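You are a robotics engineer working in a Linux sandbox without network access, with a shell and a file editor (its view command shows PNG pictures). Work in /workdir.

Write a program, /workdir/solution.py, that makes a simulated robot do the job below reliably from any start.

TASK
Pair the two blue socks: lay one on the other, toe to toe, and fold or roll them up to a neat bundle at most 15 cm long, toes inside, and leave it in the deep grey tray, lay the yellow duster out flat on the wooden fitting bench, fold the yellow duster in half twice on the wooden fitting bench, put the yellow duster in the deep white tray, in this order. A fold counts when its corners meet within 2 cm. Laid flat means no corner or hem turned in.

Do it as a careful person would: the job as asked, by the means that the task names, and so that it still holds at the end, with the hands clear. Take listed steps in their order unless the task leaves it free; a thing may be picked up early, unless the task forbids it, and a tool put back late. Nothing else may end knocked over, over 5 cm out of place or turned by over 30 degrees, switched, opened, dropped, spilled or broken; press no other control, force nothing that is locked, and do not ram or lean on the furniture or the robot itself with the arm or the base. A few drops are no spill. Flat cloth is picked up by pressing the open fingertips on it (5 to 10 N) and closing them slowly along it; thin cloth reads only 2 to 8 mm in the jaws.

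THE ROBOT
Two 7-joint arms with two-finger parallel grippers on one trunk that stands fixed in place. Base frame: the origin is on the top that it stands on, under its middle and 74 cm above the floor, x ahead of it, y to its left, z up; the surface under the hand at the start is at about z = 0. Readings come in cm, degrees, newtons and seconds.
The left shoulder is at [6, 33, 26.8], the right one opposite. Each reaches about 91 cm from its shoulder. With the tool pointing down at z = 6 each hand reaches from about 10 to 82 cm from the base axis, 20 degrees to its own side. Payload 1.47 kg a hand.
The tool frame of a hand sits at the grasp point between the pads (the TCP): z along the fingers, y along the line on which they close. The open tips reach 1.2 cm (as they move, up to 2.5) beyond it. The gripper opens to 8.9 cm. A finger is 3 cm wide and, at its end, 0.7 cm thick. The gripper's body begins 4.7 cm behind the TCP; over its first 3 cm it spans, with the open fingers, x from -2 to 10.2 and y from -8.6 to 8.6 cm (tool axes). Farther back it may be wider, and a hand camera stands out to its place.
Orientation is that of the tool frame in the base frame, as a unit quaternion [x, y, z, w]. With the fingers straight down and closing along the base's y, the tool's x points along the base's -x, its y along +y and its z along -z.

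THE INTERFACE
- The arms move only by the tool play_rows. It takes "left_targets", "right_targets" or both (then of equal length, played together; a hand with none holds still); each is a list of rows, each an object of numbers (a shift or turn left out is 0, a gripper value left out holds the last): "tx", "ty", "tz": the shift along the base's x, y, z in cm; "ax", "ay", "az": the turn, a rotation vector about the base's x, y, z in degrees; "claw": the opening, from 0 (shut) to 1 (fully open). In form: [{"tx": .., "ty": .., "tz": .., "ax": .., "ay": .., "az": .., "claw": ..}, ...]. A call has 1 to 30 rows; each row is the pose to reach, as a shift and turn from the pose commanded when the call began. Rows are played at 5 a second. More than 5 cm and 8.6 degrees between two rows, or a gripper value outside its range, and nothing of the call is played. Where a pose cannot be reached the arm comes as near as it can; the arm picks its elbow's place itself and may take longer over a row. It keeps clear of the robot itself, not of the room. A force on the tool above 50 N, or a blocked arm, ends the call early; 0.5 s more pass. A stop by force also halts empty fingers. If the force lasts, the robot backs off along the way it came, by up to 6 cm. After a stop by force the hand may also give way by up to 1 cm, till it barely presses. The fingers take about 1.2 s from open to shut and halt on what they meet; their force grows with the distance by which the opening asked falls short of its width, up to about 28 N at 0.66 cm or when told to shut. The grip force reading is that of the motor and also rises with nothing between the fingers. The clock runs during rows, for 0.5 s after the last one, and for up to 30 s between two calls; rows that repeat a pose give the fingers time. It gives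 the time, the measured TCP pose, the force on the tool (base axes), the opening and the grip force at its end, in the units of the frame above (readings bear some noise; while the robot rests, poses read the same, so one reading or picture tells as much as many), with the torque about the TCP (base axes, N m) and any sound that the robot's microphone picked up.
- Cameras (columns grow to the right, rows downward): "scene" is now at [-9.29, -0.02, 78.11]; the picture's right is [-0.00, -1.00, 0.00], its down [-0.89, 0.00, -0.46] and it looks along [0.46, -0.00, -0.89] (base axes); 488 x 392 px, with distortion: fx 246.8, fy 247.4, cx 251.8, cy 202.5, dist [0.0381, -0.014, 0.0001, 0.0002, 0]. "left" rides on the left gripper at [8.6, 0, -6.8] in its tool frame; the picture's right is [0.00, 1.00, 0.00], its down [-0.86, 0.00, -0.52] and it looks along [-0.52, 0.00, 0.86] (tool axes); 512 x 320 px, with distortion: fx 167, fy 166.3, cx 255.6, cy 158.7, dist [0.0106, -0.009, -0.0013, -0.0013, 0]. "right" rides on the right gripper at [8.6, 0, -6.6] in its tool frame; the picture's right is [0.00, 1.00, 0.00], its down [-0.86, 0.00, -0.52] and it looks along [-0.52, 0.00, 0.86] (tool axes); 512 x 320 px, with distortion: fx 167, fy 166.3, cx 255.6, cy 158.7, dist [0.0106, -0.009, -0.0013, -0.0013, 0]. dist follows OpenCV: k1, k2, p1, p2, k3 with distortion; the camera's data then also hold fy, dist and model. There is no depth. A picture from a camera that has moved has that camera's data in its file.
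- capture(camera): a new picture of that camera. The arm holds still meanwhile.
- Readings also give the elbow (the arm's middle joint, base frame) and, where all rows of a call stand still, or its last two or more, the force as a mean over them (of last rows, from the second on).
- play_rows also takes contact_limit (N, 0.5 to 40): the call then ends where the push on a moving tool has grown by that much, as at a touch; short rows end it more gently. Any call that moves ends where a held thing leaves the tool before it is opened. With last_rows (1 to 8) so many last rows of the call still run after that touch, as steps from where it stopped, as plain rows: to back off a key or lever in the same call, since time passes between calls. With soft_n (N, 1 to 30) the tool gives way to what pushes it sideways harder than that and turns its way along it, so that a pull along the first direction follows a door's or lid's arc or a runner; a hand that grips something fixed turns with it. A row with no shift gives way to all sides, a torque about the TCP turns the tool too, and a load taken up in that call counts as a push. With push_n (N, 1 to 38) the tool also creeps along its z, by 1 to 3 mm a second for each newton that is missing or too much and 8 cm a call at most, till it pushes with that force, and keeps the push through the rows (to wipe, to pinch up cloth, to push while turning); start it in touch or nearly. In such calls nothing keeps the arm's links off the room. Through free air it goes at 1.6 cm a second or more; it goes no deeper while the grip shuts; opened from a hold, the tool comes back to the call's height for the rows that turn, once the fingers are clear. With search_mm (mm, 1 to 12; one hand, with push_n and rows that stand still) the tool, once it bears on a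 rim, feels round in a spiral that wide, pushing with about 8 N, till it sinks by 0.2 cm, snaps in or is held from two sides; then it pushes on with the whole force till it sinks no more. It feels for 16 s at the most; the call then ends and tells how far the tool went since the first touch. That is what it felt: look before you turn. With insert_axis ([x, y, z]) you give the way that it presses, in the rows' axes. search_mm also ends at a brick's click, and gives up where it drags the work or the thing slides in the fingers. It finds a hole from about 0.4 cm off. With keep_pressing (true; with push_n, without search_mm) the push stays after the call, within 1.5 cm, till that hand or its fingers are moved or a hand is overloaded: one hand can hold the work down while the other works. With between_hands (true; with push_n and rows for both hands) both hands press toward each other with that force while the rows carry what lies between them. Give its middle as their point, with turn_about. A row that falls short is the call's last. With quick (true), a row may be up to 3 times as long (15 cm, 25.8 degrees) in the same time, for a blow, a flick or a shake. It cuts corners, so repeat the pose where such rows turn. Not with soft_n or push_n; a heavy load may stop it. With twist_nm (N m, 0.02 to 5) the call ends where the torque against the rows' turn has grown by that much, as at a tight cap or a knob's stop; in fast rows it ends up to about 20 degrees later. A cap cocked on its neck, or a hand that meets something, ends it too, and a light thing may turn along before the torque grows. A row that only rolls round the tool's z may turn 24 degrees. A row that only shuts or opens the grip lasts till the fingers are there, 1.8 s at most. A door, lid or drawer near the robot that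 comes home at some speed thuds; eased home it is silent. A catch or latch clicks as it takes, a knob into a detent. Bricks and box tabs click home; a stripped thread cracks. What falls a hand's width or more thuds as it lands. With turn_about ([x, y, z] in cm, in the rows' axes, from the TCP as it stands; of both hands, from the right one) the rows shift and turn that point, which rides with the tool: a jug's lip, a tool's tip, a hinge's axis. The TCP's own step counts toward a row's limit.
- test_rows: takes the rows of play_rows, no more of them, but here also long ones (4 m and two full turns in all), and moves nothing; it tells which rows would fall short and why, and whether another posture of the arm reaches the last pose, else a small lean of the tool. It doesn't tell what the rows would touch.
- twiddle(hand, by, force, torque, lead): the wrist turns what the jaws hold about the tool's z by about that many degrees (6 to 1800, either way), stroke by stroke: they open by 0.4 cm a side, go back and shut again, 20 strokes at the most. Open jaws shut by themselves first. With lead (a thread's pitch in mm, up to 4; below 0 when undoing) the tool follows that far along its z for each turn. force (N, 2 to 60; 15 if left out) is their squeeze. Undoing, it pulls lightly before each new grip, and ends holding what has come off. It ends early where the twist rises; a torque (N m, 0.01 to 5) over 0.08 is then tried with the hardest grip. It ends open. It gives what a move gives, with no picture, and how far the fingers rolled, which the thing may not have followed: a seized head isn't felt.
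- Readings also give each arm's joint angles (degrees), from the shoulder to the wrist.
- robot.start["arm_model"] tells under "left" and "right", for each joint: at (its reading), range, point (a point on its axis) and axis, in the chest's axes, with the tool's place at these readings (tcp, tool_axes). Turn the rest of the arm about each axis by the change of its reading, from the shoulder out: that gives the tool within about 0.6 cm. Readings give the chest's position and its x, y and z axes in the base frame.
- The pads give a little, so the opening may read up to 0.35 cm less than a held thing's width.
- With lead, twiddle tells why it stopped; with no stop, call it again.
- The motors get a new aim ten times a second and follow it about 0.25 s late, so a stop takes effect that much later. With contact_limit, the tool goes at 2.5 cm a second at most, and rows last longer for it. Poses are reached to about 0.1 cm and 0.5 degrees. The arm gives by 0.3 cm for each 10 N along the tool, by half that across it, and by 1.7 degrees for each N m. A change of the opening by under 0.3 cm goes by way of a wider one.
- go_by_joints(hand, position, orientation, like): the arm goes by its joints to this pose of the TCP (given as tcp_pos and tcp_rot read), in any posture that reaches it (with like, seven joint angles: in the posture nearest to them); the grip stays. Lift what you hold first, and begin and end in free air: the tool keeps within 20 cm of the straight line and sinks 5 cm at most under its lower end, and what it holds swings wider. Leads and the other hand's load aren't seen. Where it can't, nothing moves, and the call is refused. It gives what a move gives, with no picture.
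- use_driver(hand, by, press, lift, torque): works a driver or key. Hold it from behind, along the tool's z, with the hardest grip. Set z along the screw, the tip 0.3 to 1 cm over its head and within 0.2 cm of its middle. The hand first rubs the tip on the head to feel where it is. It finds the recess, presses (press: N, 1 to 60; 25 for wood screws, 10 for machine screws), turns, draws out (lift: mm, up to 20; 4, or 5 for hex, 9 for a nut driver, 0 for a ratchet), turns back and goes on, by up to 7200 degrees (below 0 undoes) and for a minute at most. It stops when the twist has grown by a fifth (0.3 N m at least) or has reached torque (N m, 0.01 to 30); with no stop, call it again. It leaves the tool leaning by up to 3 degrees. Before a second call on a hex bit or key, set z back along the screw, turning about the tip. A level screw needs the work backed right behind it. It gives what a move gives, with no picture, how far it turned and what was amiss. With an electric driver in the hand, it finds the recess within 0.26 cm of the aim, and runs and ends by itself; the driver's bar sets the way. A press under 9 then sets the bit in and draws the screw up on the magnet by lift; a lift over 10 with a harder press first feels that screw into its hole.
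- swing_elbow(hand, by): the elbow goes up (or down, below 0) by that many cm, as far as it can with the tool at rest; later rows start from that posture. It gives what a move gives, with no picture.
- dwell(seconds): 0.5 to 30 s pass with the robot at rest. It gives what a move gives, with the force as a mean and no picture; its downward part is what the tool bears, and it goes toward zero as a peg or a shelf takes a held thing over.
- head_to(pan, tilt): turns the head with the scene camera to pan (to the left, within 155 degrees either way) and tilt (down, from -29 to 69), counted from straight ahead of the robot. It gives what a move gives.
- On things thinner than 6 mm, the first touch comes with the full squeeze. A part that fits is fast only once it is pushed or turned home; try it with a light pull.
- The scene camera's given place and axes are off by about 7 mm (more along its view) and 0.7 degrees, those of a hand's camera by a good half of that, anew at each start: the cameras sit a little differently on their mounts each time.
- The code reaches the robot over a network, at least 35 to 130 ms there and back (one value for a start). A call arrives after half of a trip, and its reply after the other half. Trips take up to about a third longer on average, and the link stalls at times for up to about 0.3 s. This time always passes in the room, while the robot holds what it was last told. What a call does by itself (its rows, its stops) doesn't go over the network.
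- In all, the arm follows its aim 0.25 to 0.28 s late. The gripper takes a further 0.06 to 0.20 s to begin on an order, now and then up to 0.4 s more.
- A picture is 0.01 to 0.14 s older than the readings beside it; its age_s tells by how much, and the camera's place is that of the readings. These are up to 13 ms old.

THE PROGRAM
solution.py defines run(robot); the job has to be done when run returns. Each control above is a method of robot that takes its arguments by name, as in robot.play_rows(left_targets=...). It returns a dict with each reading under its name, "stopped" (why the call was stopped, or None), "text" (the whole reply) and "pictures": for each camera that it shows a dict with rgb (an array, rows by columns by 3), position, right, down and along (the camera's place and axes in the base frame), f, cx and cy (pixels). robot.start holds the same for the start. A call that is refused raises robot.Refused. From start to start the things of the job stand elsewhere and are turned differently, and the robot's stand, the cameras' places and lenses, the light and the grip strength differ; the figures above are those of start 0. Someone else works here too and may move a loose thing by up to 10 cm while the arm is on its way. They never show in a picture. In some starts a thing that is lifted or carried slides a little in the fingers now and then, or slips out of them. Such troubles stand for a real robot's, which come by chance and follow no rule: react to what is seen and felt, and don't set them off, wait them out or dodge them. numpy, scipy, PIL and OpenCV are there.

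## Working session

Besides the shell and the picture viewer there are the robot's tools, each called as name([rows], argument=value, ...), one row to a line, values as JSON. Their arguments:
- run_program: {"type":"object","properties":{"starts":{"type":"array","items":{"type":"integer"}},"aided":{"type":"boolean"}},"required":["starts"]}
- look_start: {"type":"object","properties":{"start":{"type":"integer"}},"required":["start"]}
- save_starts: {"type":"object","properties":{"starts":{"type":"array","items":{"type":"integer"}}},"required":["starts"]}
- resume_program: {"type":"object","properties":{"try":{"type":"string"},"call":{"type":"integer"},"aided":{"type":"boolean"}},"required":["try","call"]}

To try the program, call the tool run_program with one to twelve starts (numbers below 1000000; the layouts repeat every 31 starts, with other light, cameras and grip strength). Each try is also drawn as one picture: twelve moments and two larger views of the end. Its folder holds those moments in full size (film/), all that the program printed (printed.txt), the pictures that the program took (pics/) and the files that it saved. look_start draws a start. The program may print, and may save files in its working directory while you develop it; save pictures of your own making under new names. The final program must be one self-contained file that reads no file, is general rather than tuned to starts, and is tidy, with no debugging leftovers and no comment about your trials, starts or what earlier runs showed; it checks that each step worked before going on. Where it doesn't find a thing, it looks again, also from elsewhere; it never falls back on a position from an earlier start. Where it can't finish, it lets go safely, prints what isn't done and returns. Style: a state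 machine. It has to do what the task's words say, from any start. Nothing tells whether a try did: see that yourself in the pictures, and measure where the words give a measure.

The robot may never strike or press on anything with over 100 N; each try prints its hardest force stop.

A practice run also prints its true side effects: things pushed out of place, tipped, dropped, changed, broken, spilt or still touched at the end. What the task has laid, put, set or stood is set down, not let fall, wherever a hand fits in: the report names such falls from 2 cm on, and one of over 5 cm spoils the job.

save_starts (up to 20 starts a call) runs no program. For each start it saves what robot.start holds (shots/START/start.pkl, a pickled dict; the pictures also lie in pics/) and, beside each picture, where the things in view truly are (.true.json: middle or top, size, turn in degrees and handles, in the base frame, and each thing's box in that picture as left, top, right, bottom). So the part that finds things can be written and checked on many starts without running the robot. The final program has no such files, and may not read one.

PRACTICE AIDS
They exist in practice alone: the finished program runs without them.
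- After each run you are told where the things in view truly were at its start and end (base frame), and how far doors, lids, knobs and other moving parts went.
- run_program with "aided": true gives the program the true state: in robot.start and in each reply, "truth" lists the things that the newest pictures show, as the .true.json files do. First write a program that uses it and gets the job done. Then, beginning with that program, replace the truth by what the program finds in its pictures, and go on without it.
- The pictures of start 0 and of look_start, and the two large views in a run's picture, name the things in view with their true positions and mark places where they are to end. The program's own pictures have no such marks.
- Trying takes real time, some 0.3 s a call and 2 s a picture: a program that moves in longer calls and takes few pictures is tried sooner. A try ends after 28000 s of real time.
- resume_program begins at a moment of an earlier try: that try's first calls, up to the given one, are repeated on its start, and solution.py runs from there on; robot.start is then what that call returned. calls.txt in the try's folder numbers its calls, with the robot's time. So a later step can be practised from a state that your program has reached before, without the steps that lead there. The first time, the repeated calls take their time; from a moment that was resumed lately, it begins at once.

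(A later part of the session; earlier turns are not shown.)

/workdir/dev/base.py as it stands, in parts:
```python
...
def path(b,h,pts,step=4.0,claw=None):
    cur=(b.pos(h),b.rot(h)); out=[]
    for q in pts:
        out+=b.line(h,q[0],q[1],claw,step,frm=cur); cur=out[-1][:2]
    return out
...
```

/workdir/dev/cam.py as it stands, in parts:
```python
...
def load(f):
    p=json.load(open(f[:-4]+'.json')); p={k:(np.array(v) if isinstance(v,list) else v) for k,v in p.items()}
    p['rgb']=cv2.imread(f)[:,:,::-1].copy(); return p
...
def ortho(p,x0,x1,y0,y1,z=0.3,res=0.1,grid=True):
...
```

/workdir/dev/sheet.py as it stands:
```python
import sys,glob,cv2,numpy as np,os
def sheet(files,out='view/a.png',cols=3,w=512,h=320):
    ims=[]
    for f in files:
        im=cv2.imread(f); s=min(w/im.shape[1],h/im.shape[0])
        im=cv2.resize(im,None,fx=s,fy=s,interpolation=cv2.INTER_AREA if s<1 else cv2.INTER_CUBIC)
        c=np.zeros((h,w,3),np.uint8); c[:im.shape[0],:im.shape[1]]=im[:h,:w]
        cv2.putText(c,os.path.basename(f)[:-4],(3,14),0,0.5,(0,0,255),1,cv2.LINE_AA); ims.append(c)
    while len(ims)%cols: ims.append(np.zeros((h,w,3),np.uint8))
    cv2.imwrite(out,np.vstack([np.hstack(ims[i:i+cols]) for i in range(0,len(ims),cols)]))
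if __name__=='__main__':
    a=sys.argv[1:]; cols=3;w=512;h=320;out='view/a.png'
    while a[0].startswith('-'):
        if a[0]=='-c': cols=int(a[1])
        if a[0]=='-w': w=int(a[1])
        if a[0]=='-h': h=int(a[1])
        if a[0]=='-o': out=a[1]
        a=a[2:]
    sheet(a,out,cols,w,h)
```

View /workdir/view/a.png

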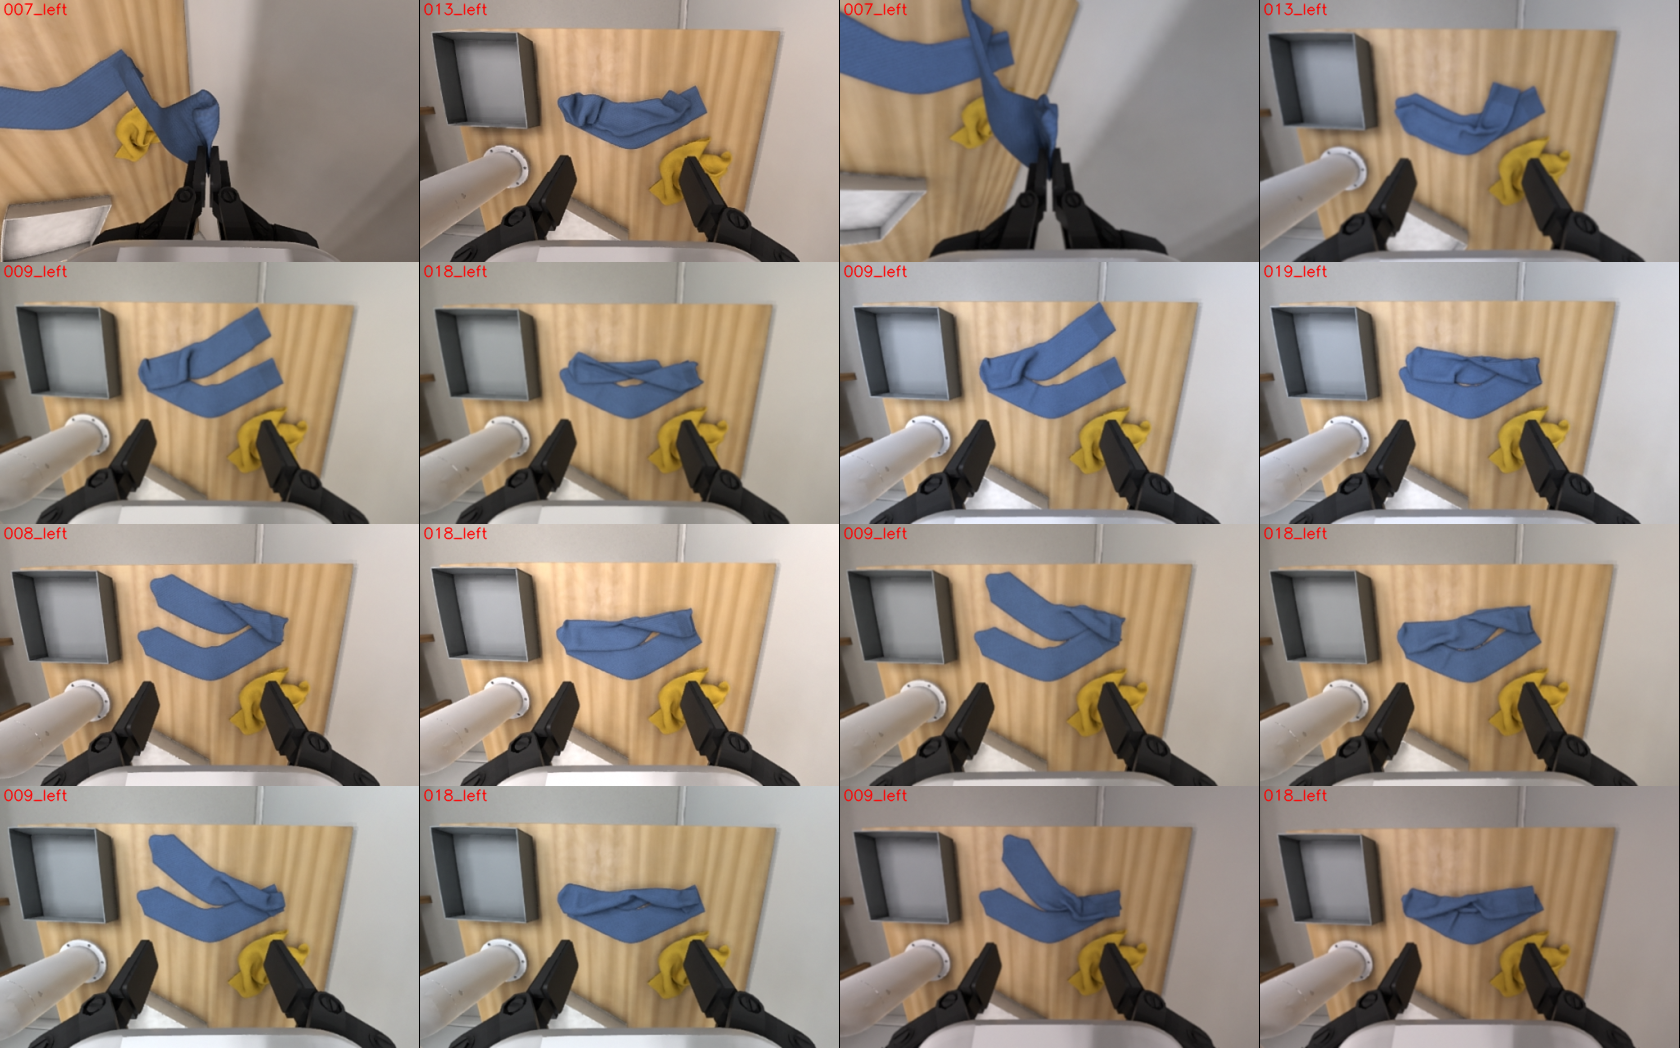

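```bash
cd /workdir; f(){ ls runs/009_start$1/pics/*_left.png | sed -n '3p;6p;9p'; }; python dev/sheet.py -c 6 -w 340 -h 212 $(for s in 0 31 62 93 124 155 186 217; do f $s; done)
python - <<'E'
import sys,glob; sys.path.insert(0,'/workdir/dev')
from cam import *
rows=[]
for s in [0,31,62,93,124,155,186,217]:
    fs=sorted(glob.glob(f'/workdir/runs/009_start{s}/pics/*_left.png'))
    ims=[ortho(load(fs[i]),18,64,34,60,z=z,res=0.1,grid=False)[:,:,::-1] for i,z in((2,0.6),(5,1.5),(8,2.5))]
    ims=[np.rot90(ims[0],-1),np.rot90(ims[1][:300],-1),np.rot90(ims[2][:250],-1)]
    rows.append(np.hstack(ims))
cv2.imwrite('/workdir/view/a.png',np.hstack([np.vstack(rows[:4]),np.vstack(rows[4:])]))
E
```

```text
(no output)
```

View /workdir/view/a.png

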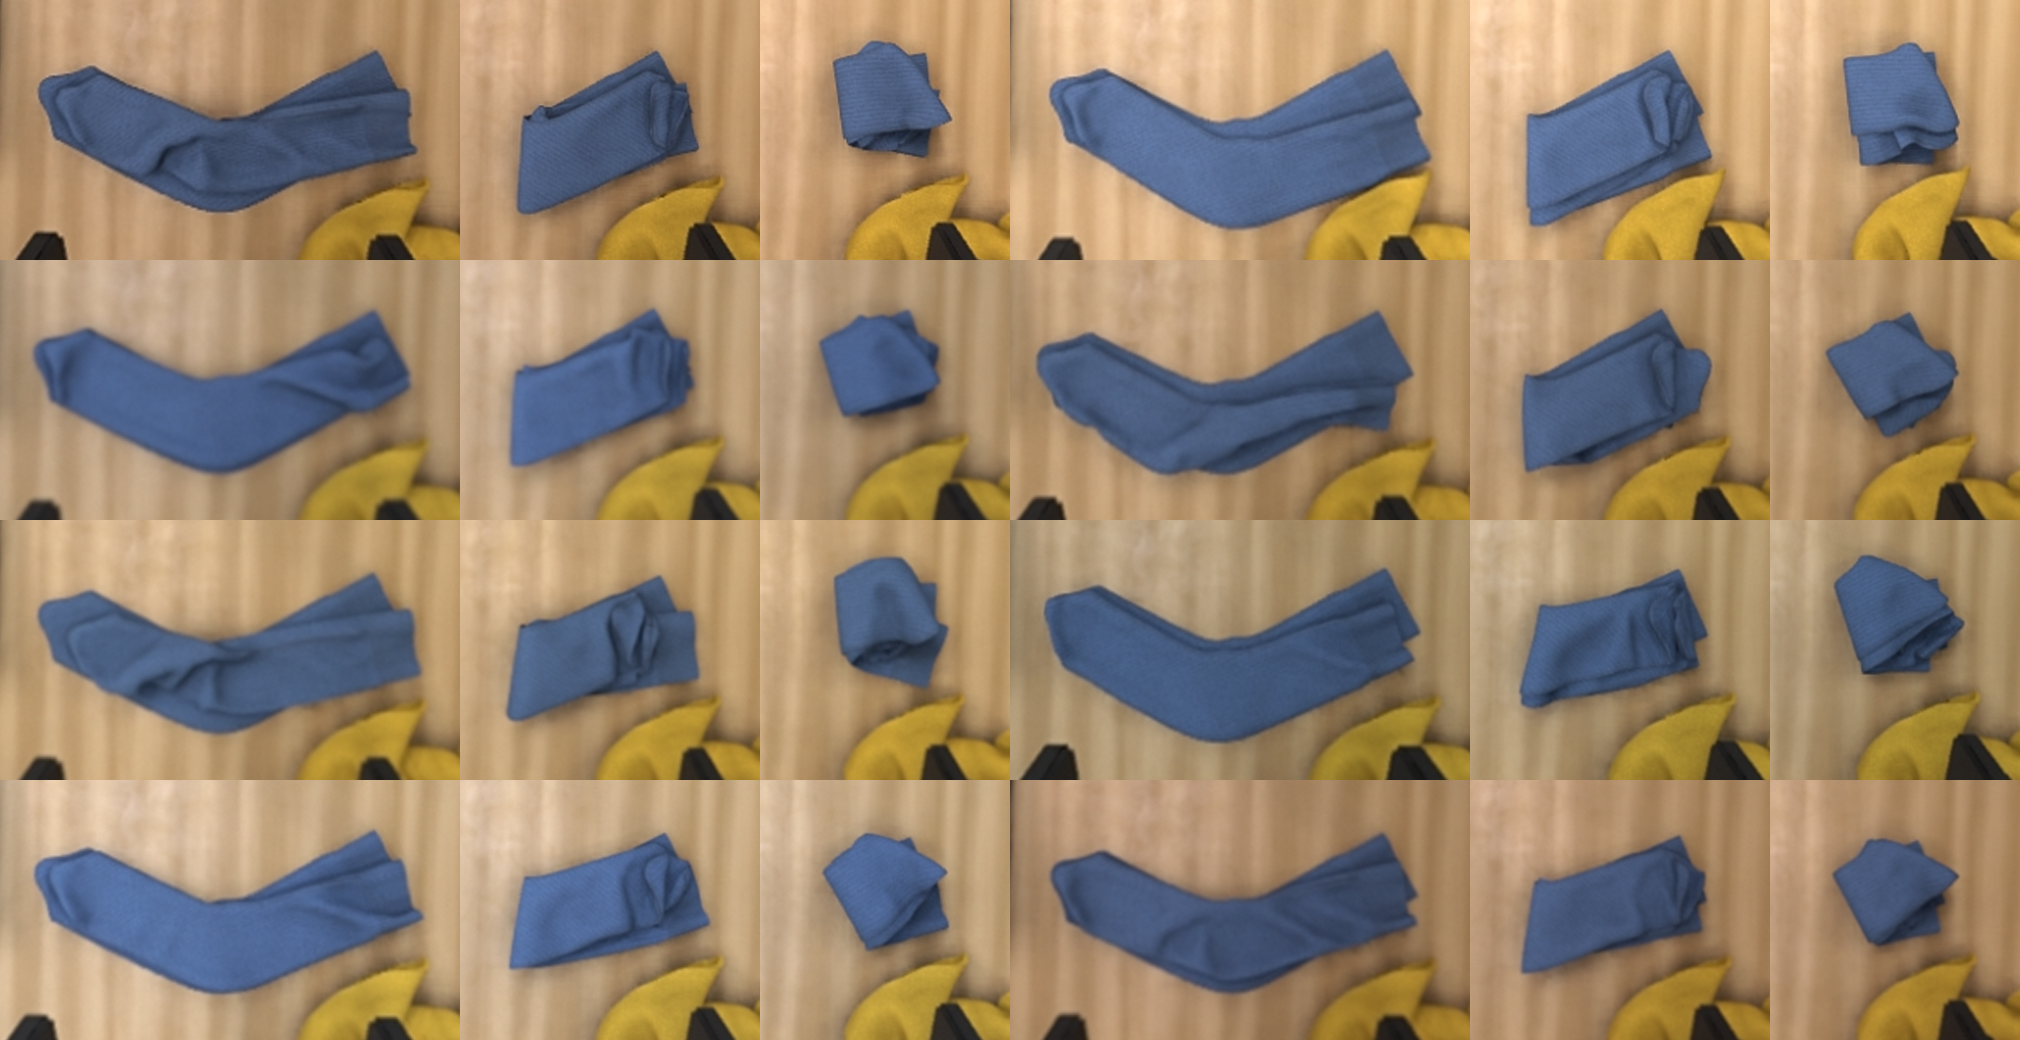

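```bash
cd /workdir; cat dev/lay.py | head -30; python dev/lay.py | cut -c1-220; cat shots/0/pics/000_scene.true.json | head -c 2500
```

```text
import json,pickle,glob,numpy as np,cv2
ims=[]
for s in list(range(33))+[62]:
    st=pickle.load(open(f'shots/{s}/start.pkl','rb'))
    th={}
    for c in ['scene','left','right']:
        t=json.load(open(f'shots/{s}/pics/000_{c}.true.json'))['things']
        for x in t:
            th[(x['name'],str(x.get('centre',x.get('top'))))]=x
    print('---',s,'L',st['left_tcp_pos'],'R',st['right_tcp_pos'],st['head pan, tilt'])
    for k,x in th.items():
        if 'sock' in k[0]: print('   sock',x['centre'],x['corners'],x['top_z'],x['lies_open'])
        elif 'duster' in k[0]: print('   dust',x['centre'],x['own_corners'],x['top_z'],x['lies_open'])
        elif 'tray' in k[0] and 'centre' in x: print('  ',k[0],x['centre'],x['size'],x['yaw'])
        elif 'tray' not in k[0]: print('  ',k[0],x.get('top',x.get('centre')),x['size'],x['yaw'])
    im=st['pictures']['scene']['rgb'].copy()
    cv2.putText(im,str(s),(5,25),0,0.9,(255,0,0),2)
    ims.append(im)
while len(ims)%12: ims.append(np.zeros_like(ims[0]))
for k in range(len(ims)//12):
    g=np.vstack([np.hstack(ims[k*12+r*4:k*12+r*4+4]) for r in range(3)])
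    cv2.imwrite(f'view/starts{k}.png',g[:,:,::-1])
--- 0 L [38.22, 45.22, 30.49] R [46.23, 1.78, 32.08] [-0.2, 62.8]
   sock [40.0, 58.6, 0.3] [[22.2, 63.4, 0.6], [23.3, 57.7, 0.5], [59.4, 60.1, 0.3], [55.7, 66.7, 0.6]] 1.0 1.0
   sock [40.0, 46.9, 0.3] [[22.3, 51.7, 0.6], [23.3, 46.0, 0.5], [59.4, 48.4, 0.3], [55.7, 55.0, 0.6]] 1.0 1.0
   dust [56.2, 32.4, 1.9] [[65.4, 38.7, 1.5], [64.7, 28.0, 0.3], [45.4, 26.5, 0.5], [60.3, 42.5, 1.5]] 5.6 0.3
   wooden fitting bench [34.5, -0.5, 0.0] [134.0, 78.0] -90.0
   deep white tray [25.5, 9.8, 2.3] [21.0, 20.0, 4.6] -34.0
   deep grey tray [7.2, 54.9, 2.3] [20.0, 19.0, 4.6] -92.0
--- 1 L [41.03, 49.23, 29.9] R [46.04, 4.65, 27.41] [15.2, 65.5]
   sock [40.0, 78.6, 0.3] [[22.2, 83.4, 0.6], [23.3, 77.7, 0.5], [59.4, 80.1, 0.3], [55.7, 86.7, 0.6]] 1.0 1.0
   sock [40.0, 66.9, 0.3] [[22.3, 71.7, 0.6], [23.3, 66.0, 0.5], [59.4, 68.4, 0.3], [55.7, 75.0, 0.6]] 1.0 1.0
   dust [56.2, 52.4, 1.9] [[65.4, 58.7, 1.5], [64.7, 48.0, 0.3], [45.4, 46.5, 0.5], [60.3, 62.5, 1.5]] 5.6 0.3
   wooden fitting bench [34.5, 19.5, 0.0] [134.0, 78.0] -90.0
   deep white tray [30.2, 33.6, 2.3] [21.0, 20.0, 4.6] 82.0
--- 2 L [35.9, 53.9, 34.48] R [45.88, 6.06, 25.95] [19.6, 67.5]
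   sock [34.9, 83.7, 0.3] [[17.2, 88.4, 0.6], [18.3, 82.7, 0.5], [54.4, 85.1, 0.3], [50.6, 91.7, 0.6]] 1.0 1.0
   sock [35.0, 72.0, 0.3] [[17.2, 76.7, 0.6], [18.3, 71.0, 0.5], [54.4, 73.4, 0.3], [50.6, 80.0, 0.6]] 1.0 1.0
   dust [51.2, 57.5, 1.9] [[60.4, 63.7, 1.5], [59.6, 53.0, 0.3], [40.4, 51.5, 0.5], [55.3, 67.5, 1.5]] 5.6 0.3
   wooden fitting bench [29.5, 24.5, 0.0] [134.0, 78.0] -90.0
   deep white tray [6.8, 52.7, 2.3] [21.0, 20.0, 4.6] 172.0
--- 3 L [41.41, 45.37, 34.49] R [52.74, -8.25, 21.48] [-21.7, 68.8]
   sock [62.7, 34.4, 0.3] [[53.5, 50.3, 0.6], [50.2, 45.5, 0.5], [77.5, 21.7, 0.3], [79.4, 29.0, 0.6]] 1.0 1.0
   sock [54.4, 26.1, 0.3] [[45.2, 42.0, 0.6], [41.9, 37.2, 0.5], [69.2, 13.4, 0.3], [71.2, 20.7, 0.6]] 1.0 1.0
   dust [55.6, 4.4, 1.9] [[66.6, 2.3, 1.5], [58.5, -4.7, 0.3], [43.8, 7.8, 0.5], [65.6, 8.6, 1.5]] 5.6 0.3
   wooden fitting bench [17.0, -3.5, 0.0] [134.0, 78.0] -135.0
   deep grey tray [37.1, 52.4, 2.3] [20.0, 19.0, 4.6] -143.0
--- 4 L [38.85, 50.67, 30.73] R [38.69, 5.96, 31.24] [-1.8, 63.2]
   sock [40.0, 58.6, 0.3] [[22.2, 63.4, 0.6], [23.3, 57.7, 0.5], [59.4, 60.1, 0.3], [55.7, 66.7, 0.6]] 1.0 1.0
   sock [40.0, 46.9, 0.3] [[22.3, 51.7, 0.6], [23.3, 46.0, 0.5], [59.4, 48.4, 0.3], [55.7, 55.0, 0.6]] 1.0 1.0
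   dust [56.2, 32.4, 1.9] [[65.4, 38.7, 1.5], [64.7, 28.0, 0.3], [45.4, 26.5, 0.5], [60.3, 42.5, 1.5]] 5.6 0.3
   wooden fitting bench [34.5, -0.5, 0.0] [134.0, 78.0] -90.0
   deep white tray [21.3, 16.4, 2.3] [21.0, 20.0, 4.6] 8.0
   deep grey tray [7.8, 52.7, 2.3] [20.0, 19.0, 4.6] -171.0
--- 5 L [43.89, 49.96, 32.05] R [32.04, 1.12, 34.12] [-14.9, 68.0]
   sock [73.3, 45.0, 0.3] [[64.1, 60.9, 0.6], [60.8, 56.1, 0.5], [88.1, 32.3, 0.3], [90.0, 39.6, 0.6]] 1.0 1.0
   sock [65.0, 36.7, 0.3] [[55.8, 52.7, 0.6], [52.5, 47.8, 0.5], [79.8, 24.0, 0.3], [81.8, 31.3, 0.6]] 1.0 1.0
   dust [66.2, 15.0, 1.9] [[77.2, 12.9, 1.5], [69.1, 5.9, 0.3], [54.4, 18.4, 0.5], [76.2, 19.2, 1.5]] 5.6 0.3
   wooden fitting bench [27.6, 7.1, 0.0] [134.0, 78.0] -135.0
   deep grey tray [45.9, 58.1, 2.3] [20.0, 19.0, 4.6] -135.0
   deep white tray [36.6, 14.0, 2.3] [21.0, 20.0, 4.6] -48.0
--- 6 L [37.63, 51.86, 30.58] R [45.46, 8.64, 28.57] [21.6, 66.4]
   sock [34.9, 83.7, 0.3] [[17.2, 88.4, 0.6], [18.3, 82.7, 0.5], [54.4, 85.1, 0.3], [50.6, 91.7, 0.6]] 1.0 1.0
   sock [35.0, 72.0, 0.3] [[17.2, 76.7, 0.6], [18.3, 71.0, 0.5], [54.4, 73.4, 0.3], [50.6, 80.0, 0.6]] 1.0 1.0
   dust [51.2, 57.5, 1.9] [[60.4, 63.7, 1.5], [59.6, 53.0, 0.3], [40.4, 51.5, 0.5], [55.3, 67.5, 1.5]] 5.6 0.3
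   wooden fitting bench [29.5, 24.5, 0.0] [134.0, 78.0] -90.0
   deep white tray [13.0, 51.1, 2.3] [21.0, 20.0, 4.6] -92.0
--- 7 L [32.9, 41.28, 25.97] R [38.97, 3.83, 33.77] [0.3, 62.3]
   sock [40.0, 58.6, 0.3] [[22.2, 63.4, 0.6], [23.3, 57.7, 0.5], [59.4, 60.1, 0.3], [55.7, 66.7, 0.6]] 1.0 1.0
   sock [40.0, 46.9, 0.3] [[22.3, 51.7, 0.6], [23.3, 46.0, 0.5], [59.4, 48.4, 0.3], [55.7, 55.0, 0.6]] 1.0 1.0
   dust [56.2, 32.4, 1.9] [[65.4, 38.7, 1.5], [64.7, 28.0, 0.3], [45.4, 26.5, 0.5], [60.3, 42.5, 1.5]] 5.6 0.3
   wooden fitting bench [34.5, -0.5, 0.0] [134.0, 78.0] -90.0
   deep grey tray [11.6, 51.8, 2.3] [20.0, 19.0, 4.6] -89.0
   deep white tray [16.5, 13.0, 2.3] [21.0, 20.0, 4.6] 88.0
--- 8 L [44.06, 46.53, 25.17] R [38.78, 5.33, 31.25] [0.8, 62.9]
   sock [40.0, 58.7, 0.3] [[22.2, 63.4, 0.6], [23.3, 57.7, 0.5], [59.4, 60.1, 0.3], [55.6, 66.7, 0.6]] 1.0 1.0
   sock [40.0, 47.0, 0.3] [[22.2, 51.7, 0.6], [23.3, 46.0, 0.5], [59.4, 48.4, 0.3], [55.6, 55.0, 0.6]] 1.0 1.0
   dust [56.2, 32.5, 1.9] [[65.4, 38.7, 1.5], [64.6, 28.0, 0.3], [45.4, 26.5, 0.5], [60.3, 42.5, 1.5]] 5.6 0.3
   wooden fitting bench [34.5, -0.5, 0.0] [134.0, 78.0] -90.0
   deep white tray [23.6, 15.4, 2.3] [21.0, 20.0, 4.6] -98.0
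   deep grey tray [9.8, 53.5, 2.3] [20.0, 19.0, 4.6] -98.0
--- 9 L [41.61, 45.59, 28.75] R [38.99, 3.64, 29.31] [-0.2, 63.8]
   sock [40.0, 58.7, 0.3] [[22.2, 63.4, 0.6], [23.3, 57.7, 0.5], [59.4, 60.1, 0.3], [55.6, 66.7, 0.6]] 1.0 1.0
   sock [40.0, 47.0, 0.3] [[22.2, 51.7, 0.6], [23.3, 46.0, 0.5], [59.4, 48.4, 0.3], [55.6, 55.0, 0.6]] 1.0 1.0
   dust [56.2, 32.5, 1.9] [[65.4, 38.7, 1.5], [64.6, 28.0, 0.3], [45.4, 26.5, 0.5], [60.3, 42.5, 1.5]] 5.6 0.3
   wooden fitting bench [34.5, -0.5, 0.0] [134.0, 78.0] -90.0
   deep white tray [24.0, 18.1, 2.3] [21.0, 20.0, 4.6] -77.0
   deep grey tray [8.5, 52.5, 2.3] [20.0, 19.0, 4.6] -78.0
--- 10 L [42.03, 48.4, 23.82] R [53.31, 3.15, 27.26] [-16.6, 67.9]
   sock [69.7, 41.5, 0.3] [[60.6, 57.4, 0.6], [57.3, 52.6, 0.5], [84.6, 28.7, 0.3], [86.5, 36.0, 0.6]] 1.0 1.0
   sock [61.5, 33.2, 0.3] [[52.3, 49.1, 0.6], [49.0, 44.3, 0.5], [76.3, 20.5, 0.3], [78.2, 27.8, 0.6]] 1.0 1.0
   dust [62.7, 11.5, 1.9] [[73.6, 9.4, 1.5], [65.5, 2.4, 0.3], [50.8, 14.9, 0.5], [72.7, 15.6, 1.5]] 5.6 0.3
   wooden fitting bench [24.0, 3.5, 0.0] [134.0, 78.0] -135.0
   deep grey tray [46.0, 62.3, 2.3] [20.0, 19.0, 4.6] 143.0
   deep white tray [27.6, 41.4, 2.3] [21.0, 20.0, 4.6] -131.0
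--- 11 L [40.92, 49.32, 25.09] R [45.6, 7.87, 28.02] [1.0, 63.1]
   sock [40.0, 58.7, 0.3] [[22.2, 63.4, 0.6], [23.3, 57.7, 0.5], [59.4, 60.1, 0.3], [55.6, 66.7, 0.6]] 1.0 1.0
   sock [40.0, 47.0, 0.3] [[22.2, 51.7, 0.6], [23.3, 46.0, 0.5], [59.4, 48.4, 0.3], [55.6, 55.0, 0.6]] 1.0 1.0
   dust [56.2, 32.5, 1.9] [[65.4, 38.7, 1.5], [64.6, 28.0, 0.3], [45.4, 26.5, 0.5], [60.3, 42.5, 1.5]] 5.6 0.3
   wooden fitting bench [34.5, -0.5, 0.0] [134.0, 78.0] -90.0
   deep white tray [22.3, 17.4, 2.3] [21.0, 20.0, 4.6] -98.0
   deep grey tray [8.3, 51.4, 2.3] [20.0, 19.0, 4.6] -90.0
--- 12 L [39.41, 47.77, 32.0] R [45.91, 5.9, 26.79] [-18.0, 68.5]
   sock [69.7, 41.5, 0.3] [[60.6, 57.4, 0.6], [57.3, 52.6, 0.5], [84.6, 28.7, 0.3], [86.5, 36.0, 0.6]] 1.0 1.0
   sock [61.5, 33.2, 0.3] [[52.3, 49.1, 0.6], [49.0, 44.3, 0.5], [76.3, 20.5, 0.3], [78.2, 27.8, 0.6]] 1.0 1.0
   dust [62.7, 11.5, 1.9] [[73.6, 9.4, 1.5], [65.5, 2.4, 0.3], [50.8, 14.9, 0.5], [72.7, 15.6, 1.5]] 5.6 0.3
   wooden fitting bench [24.0, 3.5, 0.0] [134.0, 78.0] -135.0
   deep grey tray [43.6, 59.8, 2.3] [20.0, 19.0, 4.6] -129.0
   deep white tray [26.4, 38.4, 2.3] [21.0, 20.0, 4.6] -147.0
--- 13 L [38.7, 48.15, 29.89] R [54.94, -33.01, 29.87] [19.9, 66.0]
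   sock [35.0, 83.6, 0.3] [[17.2, 88.4, 0.6], [18.3, 82.7, 0.5], [54.4, 85.1, 0.3], [50.7, 91.7, 0.6]] 1.0 1.0
   sock [35.0, 71.9, 0.3] [[17.3, 76.7, 0.6], [18.3, 71.0, 0.5], [54.4, 73.4, 0.3], [50.7, 80.0, 0.6]] 1.0 1.0
   dust [51.2, 57.4, 1.9] [[60.4, 63.7, 1.5], [59.7, 53.0, 0.3], [40.4, 51.5, 0.5], [55.3, 67.5, 1.5]] 5.6 0.3
   wooden fitting bench [29.5, 24.5, 0.0] [134.0, 78.0] -90.0
   deep white tray [6.0, 50.8, 2.3] [21.0, 20.0, 4.6] -98.0
--- 14 L [39.82, 46.1, 33.8] R [46.27, 1.01, 33.28] [12.9, 64.7]
   sock [40.0, 78.6, 0.3] [[22.2, 83.4, 0.6], [23.3, 77.7, 0.5], [59.4, 80.1, 0.3], [55.7, 86.7, 0.6]] 1.0 1.0
   sock [40.0, 66.9, 0.3] [[22.3, 71.7, 0.6], [23.3, 66.0, 0.5], [59.4, 68.4, 0.3], [55.7, 75.0, 0.6]] 1.0 1.0
   dust [56.2, 52.4, 1.9] [[65.4, 58.7, 1.5], [64.7, 48.0, 0.3], [45.4, 46.5, 0.5], [60.3, 62.5, 1.5]] 5.6 0.3
   wooden fitting bench [34.5, 19.5, 0.0] [134.0, 78.0] -90.0
   deep white tray [26.2, 43.5, 2.3] [21.0, 20.0, 4.6] -78.0
--- 15 L [42.47, 47.96, 24.55] R [46.11, 4.04, 24.75] [-1.8, 62.9]
   sock [40.0, 58.6, 0.3] [[22.2, 63.4, 0.6], [23.3, 57.7, 0.5], [59.4, 60.1, 0.3], [55.7, 66.7, 0.6]] 1.0 1.0
   sock [40.0, 46.9, 0.3] [[22.3, 51.7, 0.6], [23.3, 46.0, 0.5], [59.4, 48.4, 0.3], [55.7, 55.0, 0.6]] 1.0 1.0
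   dust [56.2, 32.4, 1.9] [[65.4, 38.7, 1.5], [64.7, 28.0, 0.3], [45.4, 26.5, 0.5], [60.3, 42.5, 1.5]] 5.6 0.3
   wooden fitting bench [34.5, -0.5, 0.0] [134.0, 78.0] -90.0
   deep white tray [28.8, 19.9, 2.3] [21.0, 20.0, 4.6] -138.0
   deep grey tray [8.9, 53.7, 2.3] [20.0, 19.0, 4.6] -94.0
--- 16 L [38.41, 51.3, 33.88] R [38.7, 5.89, 27.91] [20.3, 67.8]
   sock [34.9, 83.7, 0.3] [[17.2, 88.4, 0.6], [18.3, 82.7, 0.5], [54.4, 85.1, 0.3], [50.6, 91.7, 0.6]] 1.0 1.0
   sock [35.0, 72.0, 0.3] [[17.2, 76.7, 0.6], [18.3, 71.0, 0.5], [54.4, 73.4, 0.3], [50.6, 80.0, 0.6]] 1.0 1.0
   dust [51.2, 57.5, 1.9] [[60.4, 63.7, 1.5], [59.6, 53.0, 0.3], [40.4, 51.5, 0.5], [55.3, 67.5, 1.5]] 5.6 0.3
   wooden fitting bench [29.5, 24.5, 0.0] [134.0, 78.0] -90.0
--- 17 L [32.34, 48.4, 28.09] R [46.18, 2.48, 32.59] [21.1, 68.3]
   sock [35.0, 83.6, 0.3] [[17.2, 88.4, 0.6], [18.3, 82.7, 0.5], [54.4, 85.1, 0.3], [50.7, 91.7, 0.6]] 1.0 1.0
   sock [35.0, 71.9, 0.3] [[17.3, 76.7, 0.6], [18.3, 71.0, 0.5], [54.4, 73.4, 0.3], [50.7, 80.0, 0.6]] 1.0 1.0
   dust [51.2, 57.4, 1.9] [[60.4, 63.7, 1.5], [59.7, 53.0, 0.3], [40.4, 51.5, 0.5], [55.3, 67.5, 1.5]] 5.6 0.3
   wooden fitting bench [29.5, 24.5, 0.0] [134.0, 78.0] -90.0
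   deep white tray [5.3, 54.8, 2.3] [21.0, 20.0, 4.6] -91.0
--- 18 L [42.91, 50.97, 31.37] R [46.18, 2.81, 27.41] [-1.1, 63.4]
   sock [40.0, 58.6, 0.3] [[22.2, 63.4, 0.6], [23.3, 57.7, 0.5], [59.4, 60.1, 0.3], [55.7, 66.7, 0.6]] 1.0 1.0
   sock [40.0, 46.9, 0.3] [[22.3, 51.7, 0.6], [23.3, 46.0, 0.5], [59.4, 48.4, 0.3], [55.7, 55.0, 0.6]] 1.0 1.0
   dust [56.2, 32.4, 1.9] [[65.4, 38.7, 1.5], [64.7, 28.0, 0.3], [45.4, 26.5, 0.5], [60.3, 42.5, 1.5]] 5.6 0.3
   wooden fitting bench [34.5, -0.5, 0.0] [134.0, 78.0] -90.0
   deep white tray [29.5, 19.6, 2.3] [21.0, 20.0, 4.6] -48.0
--- 19 L [37.9, 52.36, 29.06] R [38.74, 5.81, 31.73] [-0.8, 63.7]
   sock [40.0, 58.7, 0.3] [[22.2, 63.4, 0.6], [23.3, 57.7, 0.5], [59.4, 60.1, 0.3], [55.6, 66.7, 0.6]] 1.0 1.0
   sock [40.0, 47.0, 0.3] [[22.2, 51.7, 0.6], [23.3, 46.0, 0.5], [59.4, 48.4, 0.3], [55.6, 55.0, 0.6]] 1.0 1.0
   dust [56.2, 32.5, 1.9] [[65.4, 38.7, 1.5], [64.6, 28.0, 0.3], [45.4, 26.5, 0.5], [60.3, 42.5, 1.5]] 5.6 0.3
   wooden fitting bench [34.5, -0.5, 0.0] [134.0, 78.0] -90.0
   deep white tray [30.3, 21.4, 2.3] [21.0, 20.0, 4.6] -123.0
   deep grey tray [6.7, 53.6, 2.3] [20.0, 19.0, 4.6] -86.0
--- 20 L [36.32, 52.79, 31.4] R [45.84, 6.36, 23.95] [-1.5, 64.0]
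   sock [40.0, 58.7, 0.3] [[22.2, 63.4, 0.6], [23.3, 57.7, 0.5], [59.4, 60.1, 0.3], [55.6, 66.7, 0.6]] 1.0 1.0
   sock [40.0, 47.0, 0.3] [[22.2, 51.7, 0.6], [23.3, 46.0, 0.5], [59.4, 48.4, 0.3], [55.6, 55.0, 0.6]] 1.0 1.0
   dust [56.2, 32.5, 1.9] [[65.4, 38.7, 1.5], [64.6, 28.0, 0.3], [45.4, 26.5, 0.5], [60.3, 42.5, 1.5]] 5.6 0.3
   wooden fitting bench [34.5, -0.5, 0.0] [134.0, 78.0] -90.0
   deep white tray [18.0, 14.5, 2.3] [21.0, 20.0, 4.6] 97.0
   deep grey tray [7.3, 52.1, 2.3] [20.0, 19.0, 4.6] -81.0
--- 21 L [45.73, 44.21, 24.53] R [58.72, -6.94, 21.59] [-25.6, 68.8]
   sock [62.7, 34.4, 0.3] [[53.5, 50.3, 0.6], [50.2, 45.5, 0.5], [77.5, 21.7, 0.3], [79.4, 29.0, 0.6]] 1.0 1.0
   sock [54.4, 26.1, 0.3] [[45.2, 42.0, 0.6], [41.9, 37.2, 0.5], [69.2, 13.4, 0.3], [71.2, 20.7, 0.6]] 1.0 1.0
   dust [55.6, 4.4, 1.9] [[66.6, 2.3, 1.5], [58.5, -4.7, 0.3], [43.8, 7.8, 0.5], [65.6, 8.6, 1.5]] 5.6 0.3
   wooden fitting bench [17.0, -3.5, 0.0] [134.0, 78.0] -135.0
   deep grey tray [34.6, 50.3, 2.3] [20.0, 19.0, 4.6] -147.0
--- 22 L [34.87, 36.04, 33.47] R [46.31, 0.61, 23.78] [22.4, 68.3]
   sock [34.9, 83.7, 0.3] [[17.2, 88.4, 0.6], [18.3, 82.7, 0.5], [54.4, 85.1, 0.3], [50.6, 91.7, 0.6]] 1.0 1.0
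   sock [35.0, 72.0, 0.3] [[17.2, 76.7, 0.6], [18.3, 71.0, 0.5], [54.4, 73.4, 0.3], [50.6, 80.0, 0.6]] 1.0 1.0
   dust [51.2, 57.5, 1.9] [[60.4, 63.7, 1.5], [59.6, 53.0, 0.3], [40.4, 51.5, 0.5], [55.3, 67.5, 1.5]] 5.6 0.3
   wooden fitting bench [29.5, 24.5, 0.0] [134.0, 78.0] -90.0
--- 23 L [37.09, 39.49, 33.64] R [45.48, 8.52, 28.39] [21.1, 65.8]
   sock [35.0, 83.6, 0.3] [[17.2, 88.4, 0.6], [18.3, 82.7, 0.5], [54.4, 85.1, 0.3], [50.7, 91.7, 0.6]] 1.0 1.0
   sock [35.0, 71.9, 0.3] [[17.3, 76.7, 0.6], [18.3, 71.0, 0.5], [54.4, 73.4, 0.3], [50.7, 80.0, 0.6]] 1.0 1.0
   dust [51.2, 57.4, 1.9] [[60.4, 63.7, 1.5], [59.7, 53.0, 0.3], [40.4, 51.5, 0.5], [55.3, 67.5, 1.5]] 5.6 0.3
   wooden fitting bench [29.5, 24.5, 0.0] [134.0, 78.0] -90.0
   deep white tray [16.1, 52.6, 2.3] [21.0, 20.0, 4.6] -88.0
--- 24 L [44.27, 40.54, 27.09] R [46.08, 4.3, 34.19] [-17.0, 68.1]
   sock [69.7, 41.5, 0.3] [[60.6, 57.4, 0.6], [57.3, 52.6, 0.5], [84.6, 28.7, 0.3], [86.5, 36.0, 0.6]] 1.0 1.0
   sock [61.5, 33.2, 0.3] [[52.3, 49.1, 0.6], [49.0, 44.3, 0.5], [76.3, 20.5, 0.3], [78.2, 27.8, 0.6]] 1.0 1.0
   dust [62.7, 11.5, 1.9] [[73.6, 9.4, 1.5], [65.5, 2.4, 0.3], [50.8, 14.9, 0.5], [72.7, 15.6, 1.5]] 5.6 0.3
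   wooden fitting bench [24.0, 3.5, 0.0] [134.0, 78.0] -135.0
   deep grey tray [41.9, 58.9, 2.3] [20.0, 19.0, 4.6] -132.0
   deep white tray [25.4, 22.0, 2.3] [21.0, 20.0, 4.6] -20.0
--- 25 L [38.65, 51.11, 30.91] R [46.28, 0.42, 23.5] [-16.6, 68.8]
   sock [69.7, 41.5, 0.3] [[60.6, 57.4, 0.6], [57.3, 52.6, 0.5], [84.6, 28.7, 0.3], [86.5, 36.0, 0.6]] 1.0 1.0
   sock [61.5, 33.2, 0.3] [[52.3, 49.1, 0.6], [49.0, 44.3, 0.5], [76.3, 20.5, 0.3], [78.2, 27.8, 0.6]] 1.0 1.0
   dust [62.7, 11.5, 1.9] [[73.6, 9.4, 1.5], [65.5, 2.4, 0.3], [50.8, 14.9, 0.5], [72.7, 15.6, 1.5]] 5.6 0.3
   wooden fitting bench [24.0, 3.5, 0.0] [134.0, 78.0] -135.0
   deep grey tray [45.3, 58.1, 2.3] [20.0, 19.0, 4.6] -133.0
   deep white tray [28.8, 41.0, 2.3] [21.0, 20.0, 4.6] -128.0
--- 26 L [40.11, 49.97, 26.66] R [46.24, 2.35, 28.06] [-1.7, 63.5]
   sock [40.0, 58.7, 0.3] [[22.2, 63.4, 0.6], [23.3, 57.7, 0.5], [59.4, 60.1, 0.3], [55.6, 66.7, 0.6]] 1.0 1.0
   sock [40.0, 47.0, 0.3] [[22.2, 51.7, 0.6], [23.3, 46.0, 0.5], [59.4, 48.4, 0.3], [55.6, 55.0, 0.6]] 1.0 1.0
   dust [56.2, 32.5, 1.9] [[65.4, 38.7, 1.5], [64.6, 28.0, 0.3], [45.4, 26.5, 0.5], [60.3, 42.5, 1.5]] 5.6 0.3
   wooden fitting bench [34.5, -0.5, 0.0] [134.0, 78.0] -90.0
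   deep white tray [24.3, 13.0, 2.3] [21.0, 20.0, 4.6] 130.0
   deep grey tray [9.2, 50.0, 2.3] [20.0, 19.0, 4.6] 179.0
--- 27 L [39.04, 44.72, 33.78] R [53.4, 0.35, 23.82] [-13.4, 68.8]
   sock [73.3, 45.0, 0.3] [[64.1, 60.9, 0.6], [60.8, 56.1, 0.5], [88.1, 32.3, 0.3], [90.0, 39.6, 0.6]] 1.0 1.0
   sock [65.0, 36.7, 0.3] [[55.9, 52.6, 0.6], [52.5, 47.8, 0.5], [79.8, 24.0, 0.3], [81.8, 31.3, 0.6]] 1.0 1.0
   dust [66.2, 15.0, 1.9] [[77.2, 12.9, 1.5], [69.1, 5.9, 0.3], [54.4, 18.4, 0.5], [76.2, 19.2, 1.5]] 5.6 0.3
   wooden fitting bench [27.6, 7.1, 0.0] [134.0, 78.0] -135.0
   deep white tray [30.2, 46.1, 2.3] [21.0, 20.0, 4.6] 131.0
   deep grey tray [47.9, 62.0, 2.3] [20.0, 19.0, 4.6] -128.0
--- 28 L [40.44, 39.86, 27.98] R [53.37, -1.93, 24.64] [-17.7, 68.8]
   sock [69.7, 41.5, 0.3] [[60.6, 57.4, 0.6], [57.3, 52.6, 0.5], [84.5, 28.8, 0.3], [86.5, 36.1, 0.6]] 1.0 1.0
   sock [61.5, 33.2, 0.3] [[52.3, 49.1, 0.6], [49.0, 44.3, 0.5], [76.3, 20.5, 0.3], [78.2, 27.8, 0.6]] 1.0 1.0
   dust [62.7, 11.5, 1.9] [[73.6, 9.4, 1.5], [65.5, 2.4, 0.3], [50.8, 14.9, 0.5], [72.7, 15.6, 1.5]] 5.6 0.3
   wooden fitting bench [24.0, 3.5, 0.0] [134.0, 78.0] -135.0
   deep white tray [29.7, 36.4, 2.3] [21.0, 20.0, 4.6] 58.0
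   deep grey tray [42.8, 59.3, 2.3] [20.0, 19.0, 4.6] -125.0
--- 29 L [35.95, 54.94, 34.49] R [38.83, 4.91, 31.93] [21.2, 68.1]
   sock [34.9, 83.7, 0.3] [[17.2, 88.4, 0.6], [18.3, 82.7, 0.5], [54.4, 85.1, 0.3], [50.6, 91.7, 0.6]] 1.0 1.0
   sock [35.0, 72.0, 0.3] [[17.2, 76.7, 0.6], [18.3, 71.0, 0.5], [54.4, 73.4, 0.3], [50.6, 80.0, 0.6]] 1.0 1.0
   dust [51.2, 57.5, 1.9] [[60.4, 63.7, 1.5], [59.6, 53.0, 0.3], [40.4, 51.5, 0.5], [55.3, 67.5, 1.5]] 5.6 0.3
   wooden fitting bench [29.5, 24.5, 0.0] [134.0, 78.0] -90.0
--- 30 L [39.85, 50.16, 30.75] R [38.67, 6.22, 30.91] [10.7, 67.1]
   sock [35.0, 73.7, 0.3] [[17.2, 78.4, 0.6], [18.3, 72.7, 0.5], [54.4, 75.1, 0.3], [50.6, 81.7, 0.6]] 1.0 1.0
   sock [35.0, 62.0, 0.3] [[17.2, 66.7, 0.6], [18.3, 61.0, 0.5], [54.4, 63.4, 0.3], [50.6, 70.0, 0.6]] 1.0 1.0
   dust [51.2, 47.5, 1.9] [[60.4, 53.7, 1.5], [59.6, 43.0, 0.3], [40.4, 41.5, 0.5], [55.3, 57.5, 1.5]] 5.6 0.3
   wooden fitting bench [29.5, 14.5, 0.0] [134.0, 78.0] -90.0
   deep white tray [29.1, 25.0, 2.3] [21.0, 20.0, 4.6] -172.0
--- 31 L [35.71, 46.15, 32.17] R [38.82, 5.13, 30.71] [-1.4, 63.8]
   sock [40.0, 58.7, 0.3] [[22.2, 63.4, 0.6], [23.3, 57.7, 0.5], [59.4, 60.1, 0.3], [55.6, 66.7, 0.6]] 1.0 1.0
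   sock [40.0, 47.0, 0.3] [[22.2, 51.7, 0.6], [23.3, 46.0, 0.5], [59.4, 48.4, 0.3], [55.6, 55.0, 0.6]] 1.0 1.0
   dust [56.2, 32.5, 1.9] [[65.4, 38.7, 1.5], [64.6, 28.0, 0.3], [45.4, 26.5, 0.5], [60.3, 42.5, 1.5]] 5.6 0.3
   wooden fitting bench [34.5, -0.5, 0.0] [134.0, 78.0] -90.0
   deep white tray [25.4, 9.8, 2.3] [21.0, 20.0, 4.6] -34.0
   deep grey tray [7.2, 54.9, 2.3] [20.0, 19.0, 4.6] -92.0
--- 32 L [35.07, 53.63, 34.49] R [38.75, 5.7, 32.04] [14.6, 65.3]
   sock [40.0, 78.7, 0.3] [[22.2, 83.4, 0.6], [23.3, 77.7, 0.5], [59.4, 80.1, 0.3], [55.6, 86.7, 0.6]] 1.0 1.0
   sock [40.0, 67.0, 0.3] [[22.2, 71.7, 0.6], [23.3, 66.0, 0.5], [59.4, 68.4, 0.3], [55.6, 75.0, 0.6]] 1.0 1.0
   dust [56.2, 52.5, 1.9] [[65.4, 58.7, 1.5], [64.6, 48.0, 0.3], [45.4, 46.5, 0.5], [60.3, 62.5, 1.5]] 5.6 0.3
   wooden fitting bench [34.5, 19.5, 0.0] [134.0, 78.0] -90.0
   deep white tray [30.2, 33.6, 2.3] [21.0, 20.0, 4.6] 82.0
   deep grey tray [11.0, 69.5, 2.3] [20.0, 19.0, 4.6] -88.0
--- 62 L [36.15, 55.05, 34.49] R [45.59, 7.87, 27.48] [-1.5, 63.9]
   sock [40.0, 58.7, 0.3] [[22.2, 63.4, 0.6], [23.3, 57.7, 0.5], [59.4, 60.1, 0.3], [55.6, 66.7, 0.6]] 1.0 1.0
   sock [40.0, 47.0, 0.3] [[22.2, 51.7, 0.6], [23.3, 46.0, 0.5], [59.4, 48.4, 0.3], [55.6, 55.0, 0.6]] 1.0 1.0
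   dust [56.2, 32.5, 1.9] [[65.4, 38.7, 1.5], [64.6, 28.0, 0.3], [45.4, 26.5, 0.5], [60.3, 42.5, 1.5]] 5.6 0.3
   wooden fitting bench [34.5, -0.5, 0.0] [134.0, 78.0] -90.0
   deep white tray [25.4, 9.8, 2.3] [21.0, 20.0, 4.6] -34.0
   deep grey tray [7.2, 54.9, 2.3] [20.0, 19.0, 4.6] -92.0
{"time_s": 0.0, "things": [{"name": "blue sock", "centre": [40.0, 58.6, 0.3], "corners": [[22.2, 63.4, 0.6], [23.3, 57.7, 0.5], [59.4, 60.1, 0.3], [55.7, 66.7, 0.6]], "top_z": 1.0, "own_corners": [[21.9, 63.0, 0.6], [39.4, 50.2, 0.2], [59.4, 60.1, 0.3], [55.7, 66.7, 0.6]], "lies_open": 1.0, "neck": [37.2, 59.8, 0.2], "box": [86, 140, 120, 208]}, {"name": "blue sock", "centre": [40.0, 46.9, 0.3], "corners": [[22.3, 51.7, 0.6], [23.3, 46.0, 0.5], [59.4, 48.4, 0.3], [55.7, 55.0, 0.6]], "top_z": 1.0, "own_corners": [[21.9, 51.3, 0.6], [39.4, 38.5, 0.2], [59.4, 48.4, 0.3], [55.7, 55.0, 0.6]], "lies_open": 1.0, "neck": [37.2, 48.1, 0.2], "box": [113, 140, 151, 203]}, {"name": "yellow duster", "centre": [56.2, 32.4, 1.9], "corners": [[48.5, 34.9, 0.7], [49.6, 22.8, 1.3], [64.7, 26.0, 1.9], [60.3, 42.5, 1.5]], "top_z": 5.6, "own_corners": [[65.4, 38.7, 1.5], [64.7, 28.0, 0.3], [45.4, 26.5, 0.5], [60.3, 42.5, 1.5]], "lies_open": 0.3, "box": [148, 124, 196, 169]}, {"name": "wooden fitting bench", "top": [34.5, -0.5, 0.0], "size": [134.0, 78.0], "yaw": -90.0}, {"name": "deep white tray", "top": [25.5, 9.8, 0.4], "size": [20.2, 19.2], "yaw": -34.0}, {"name": "deep white tray", "centre": [25.5, 9.8, 2.3], "size": [21.0, 20.0, 4.6], "yaw": -34.0, "tilt": 0, "foot_top_z": [0.0, 4.6], "box": [181, 176, 266, 257]}, {"name": "deep grey tray", "centre": [7.2, 54.9, 2.3], "size": [20.0, 19.0, 4.6], "yaw": -92.0, "tilt": 0, "foot_top_z": [0.0, 4.6], "box": [19, 276, 108, 305]}]}
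```

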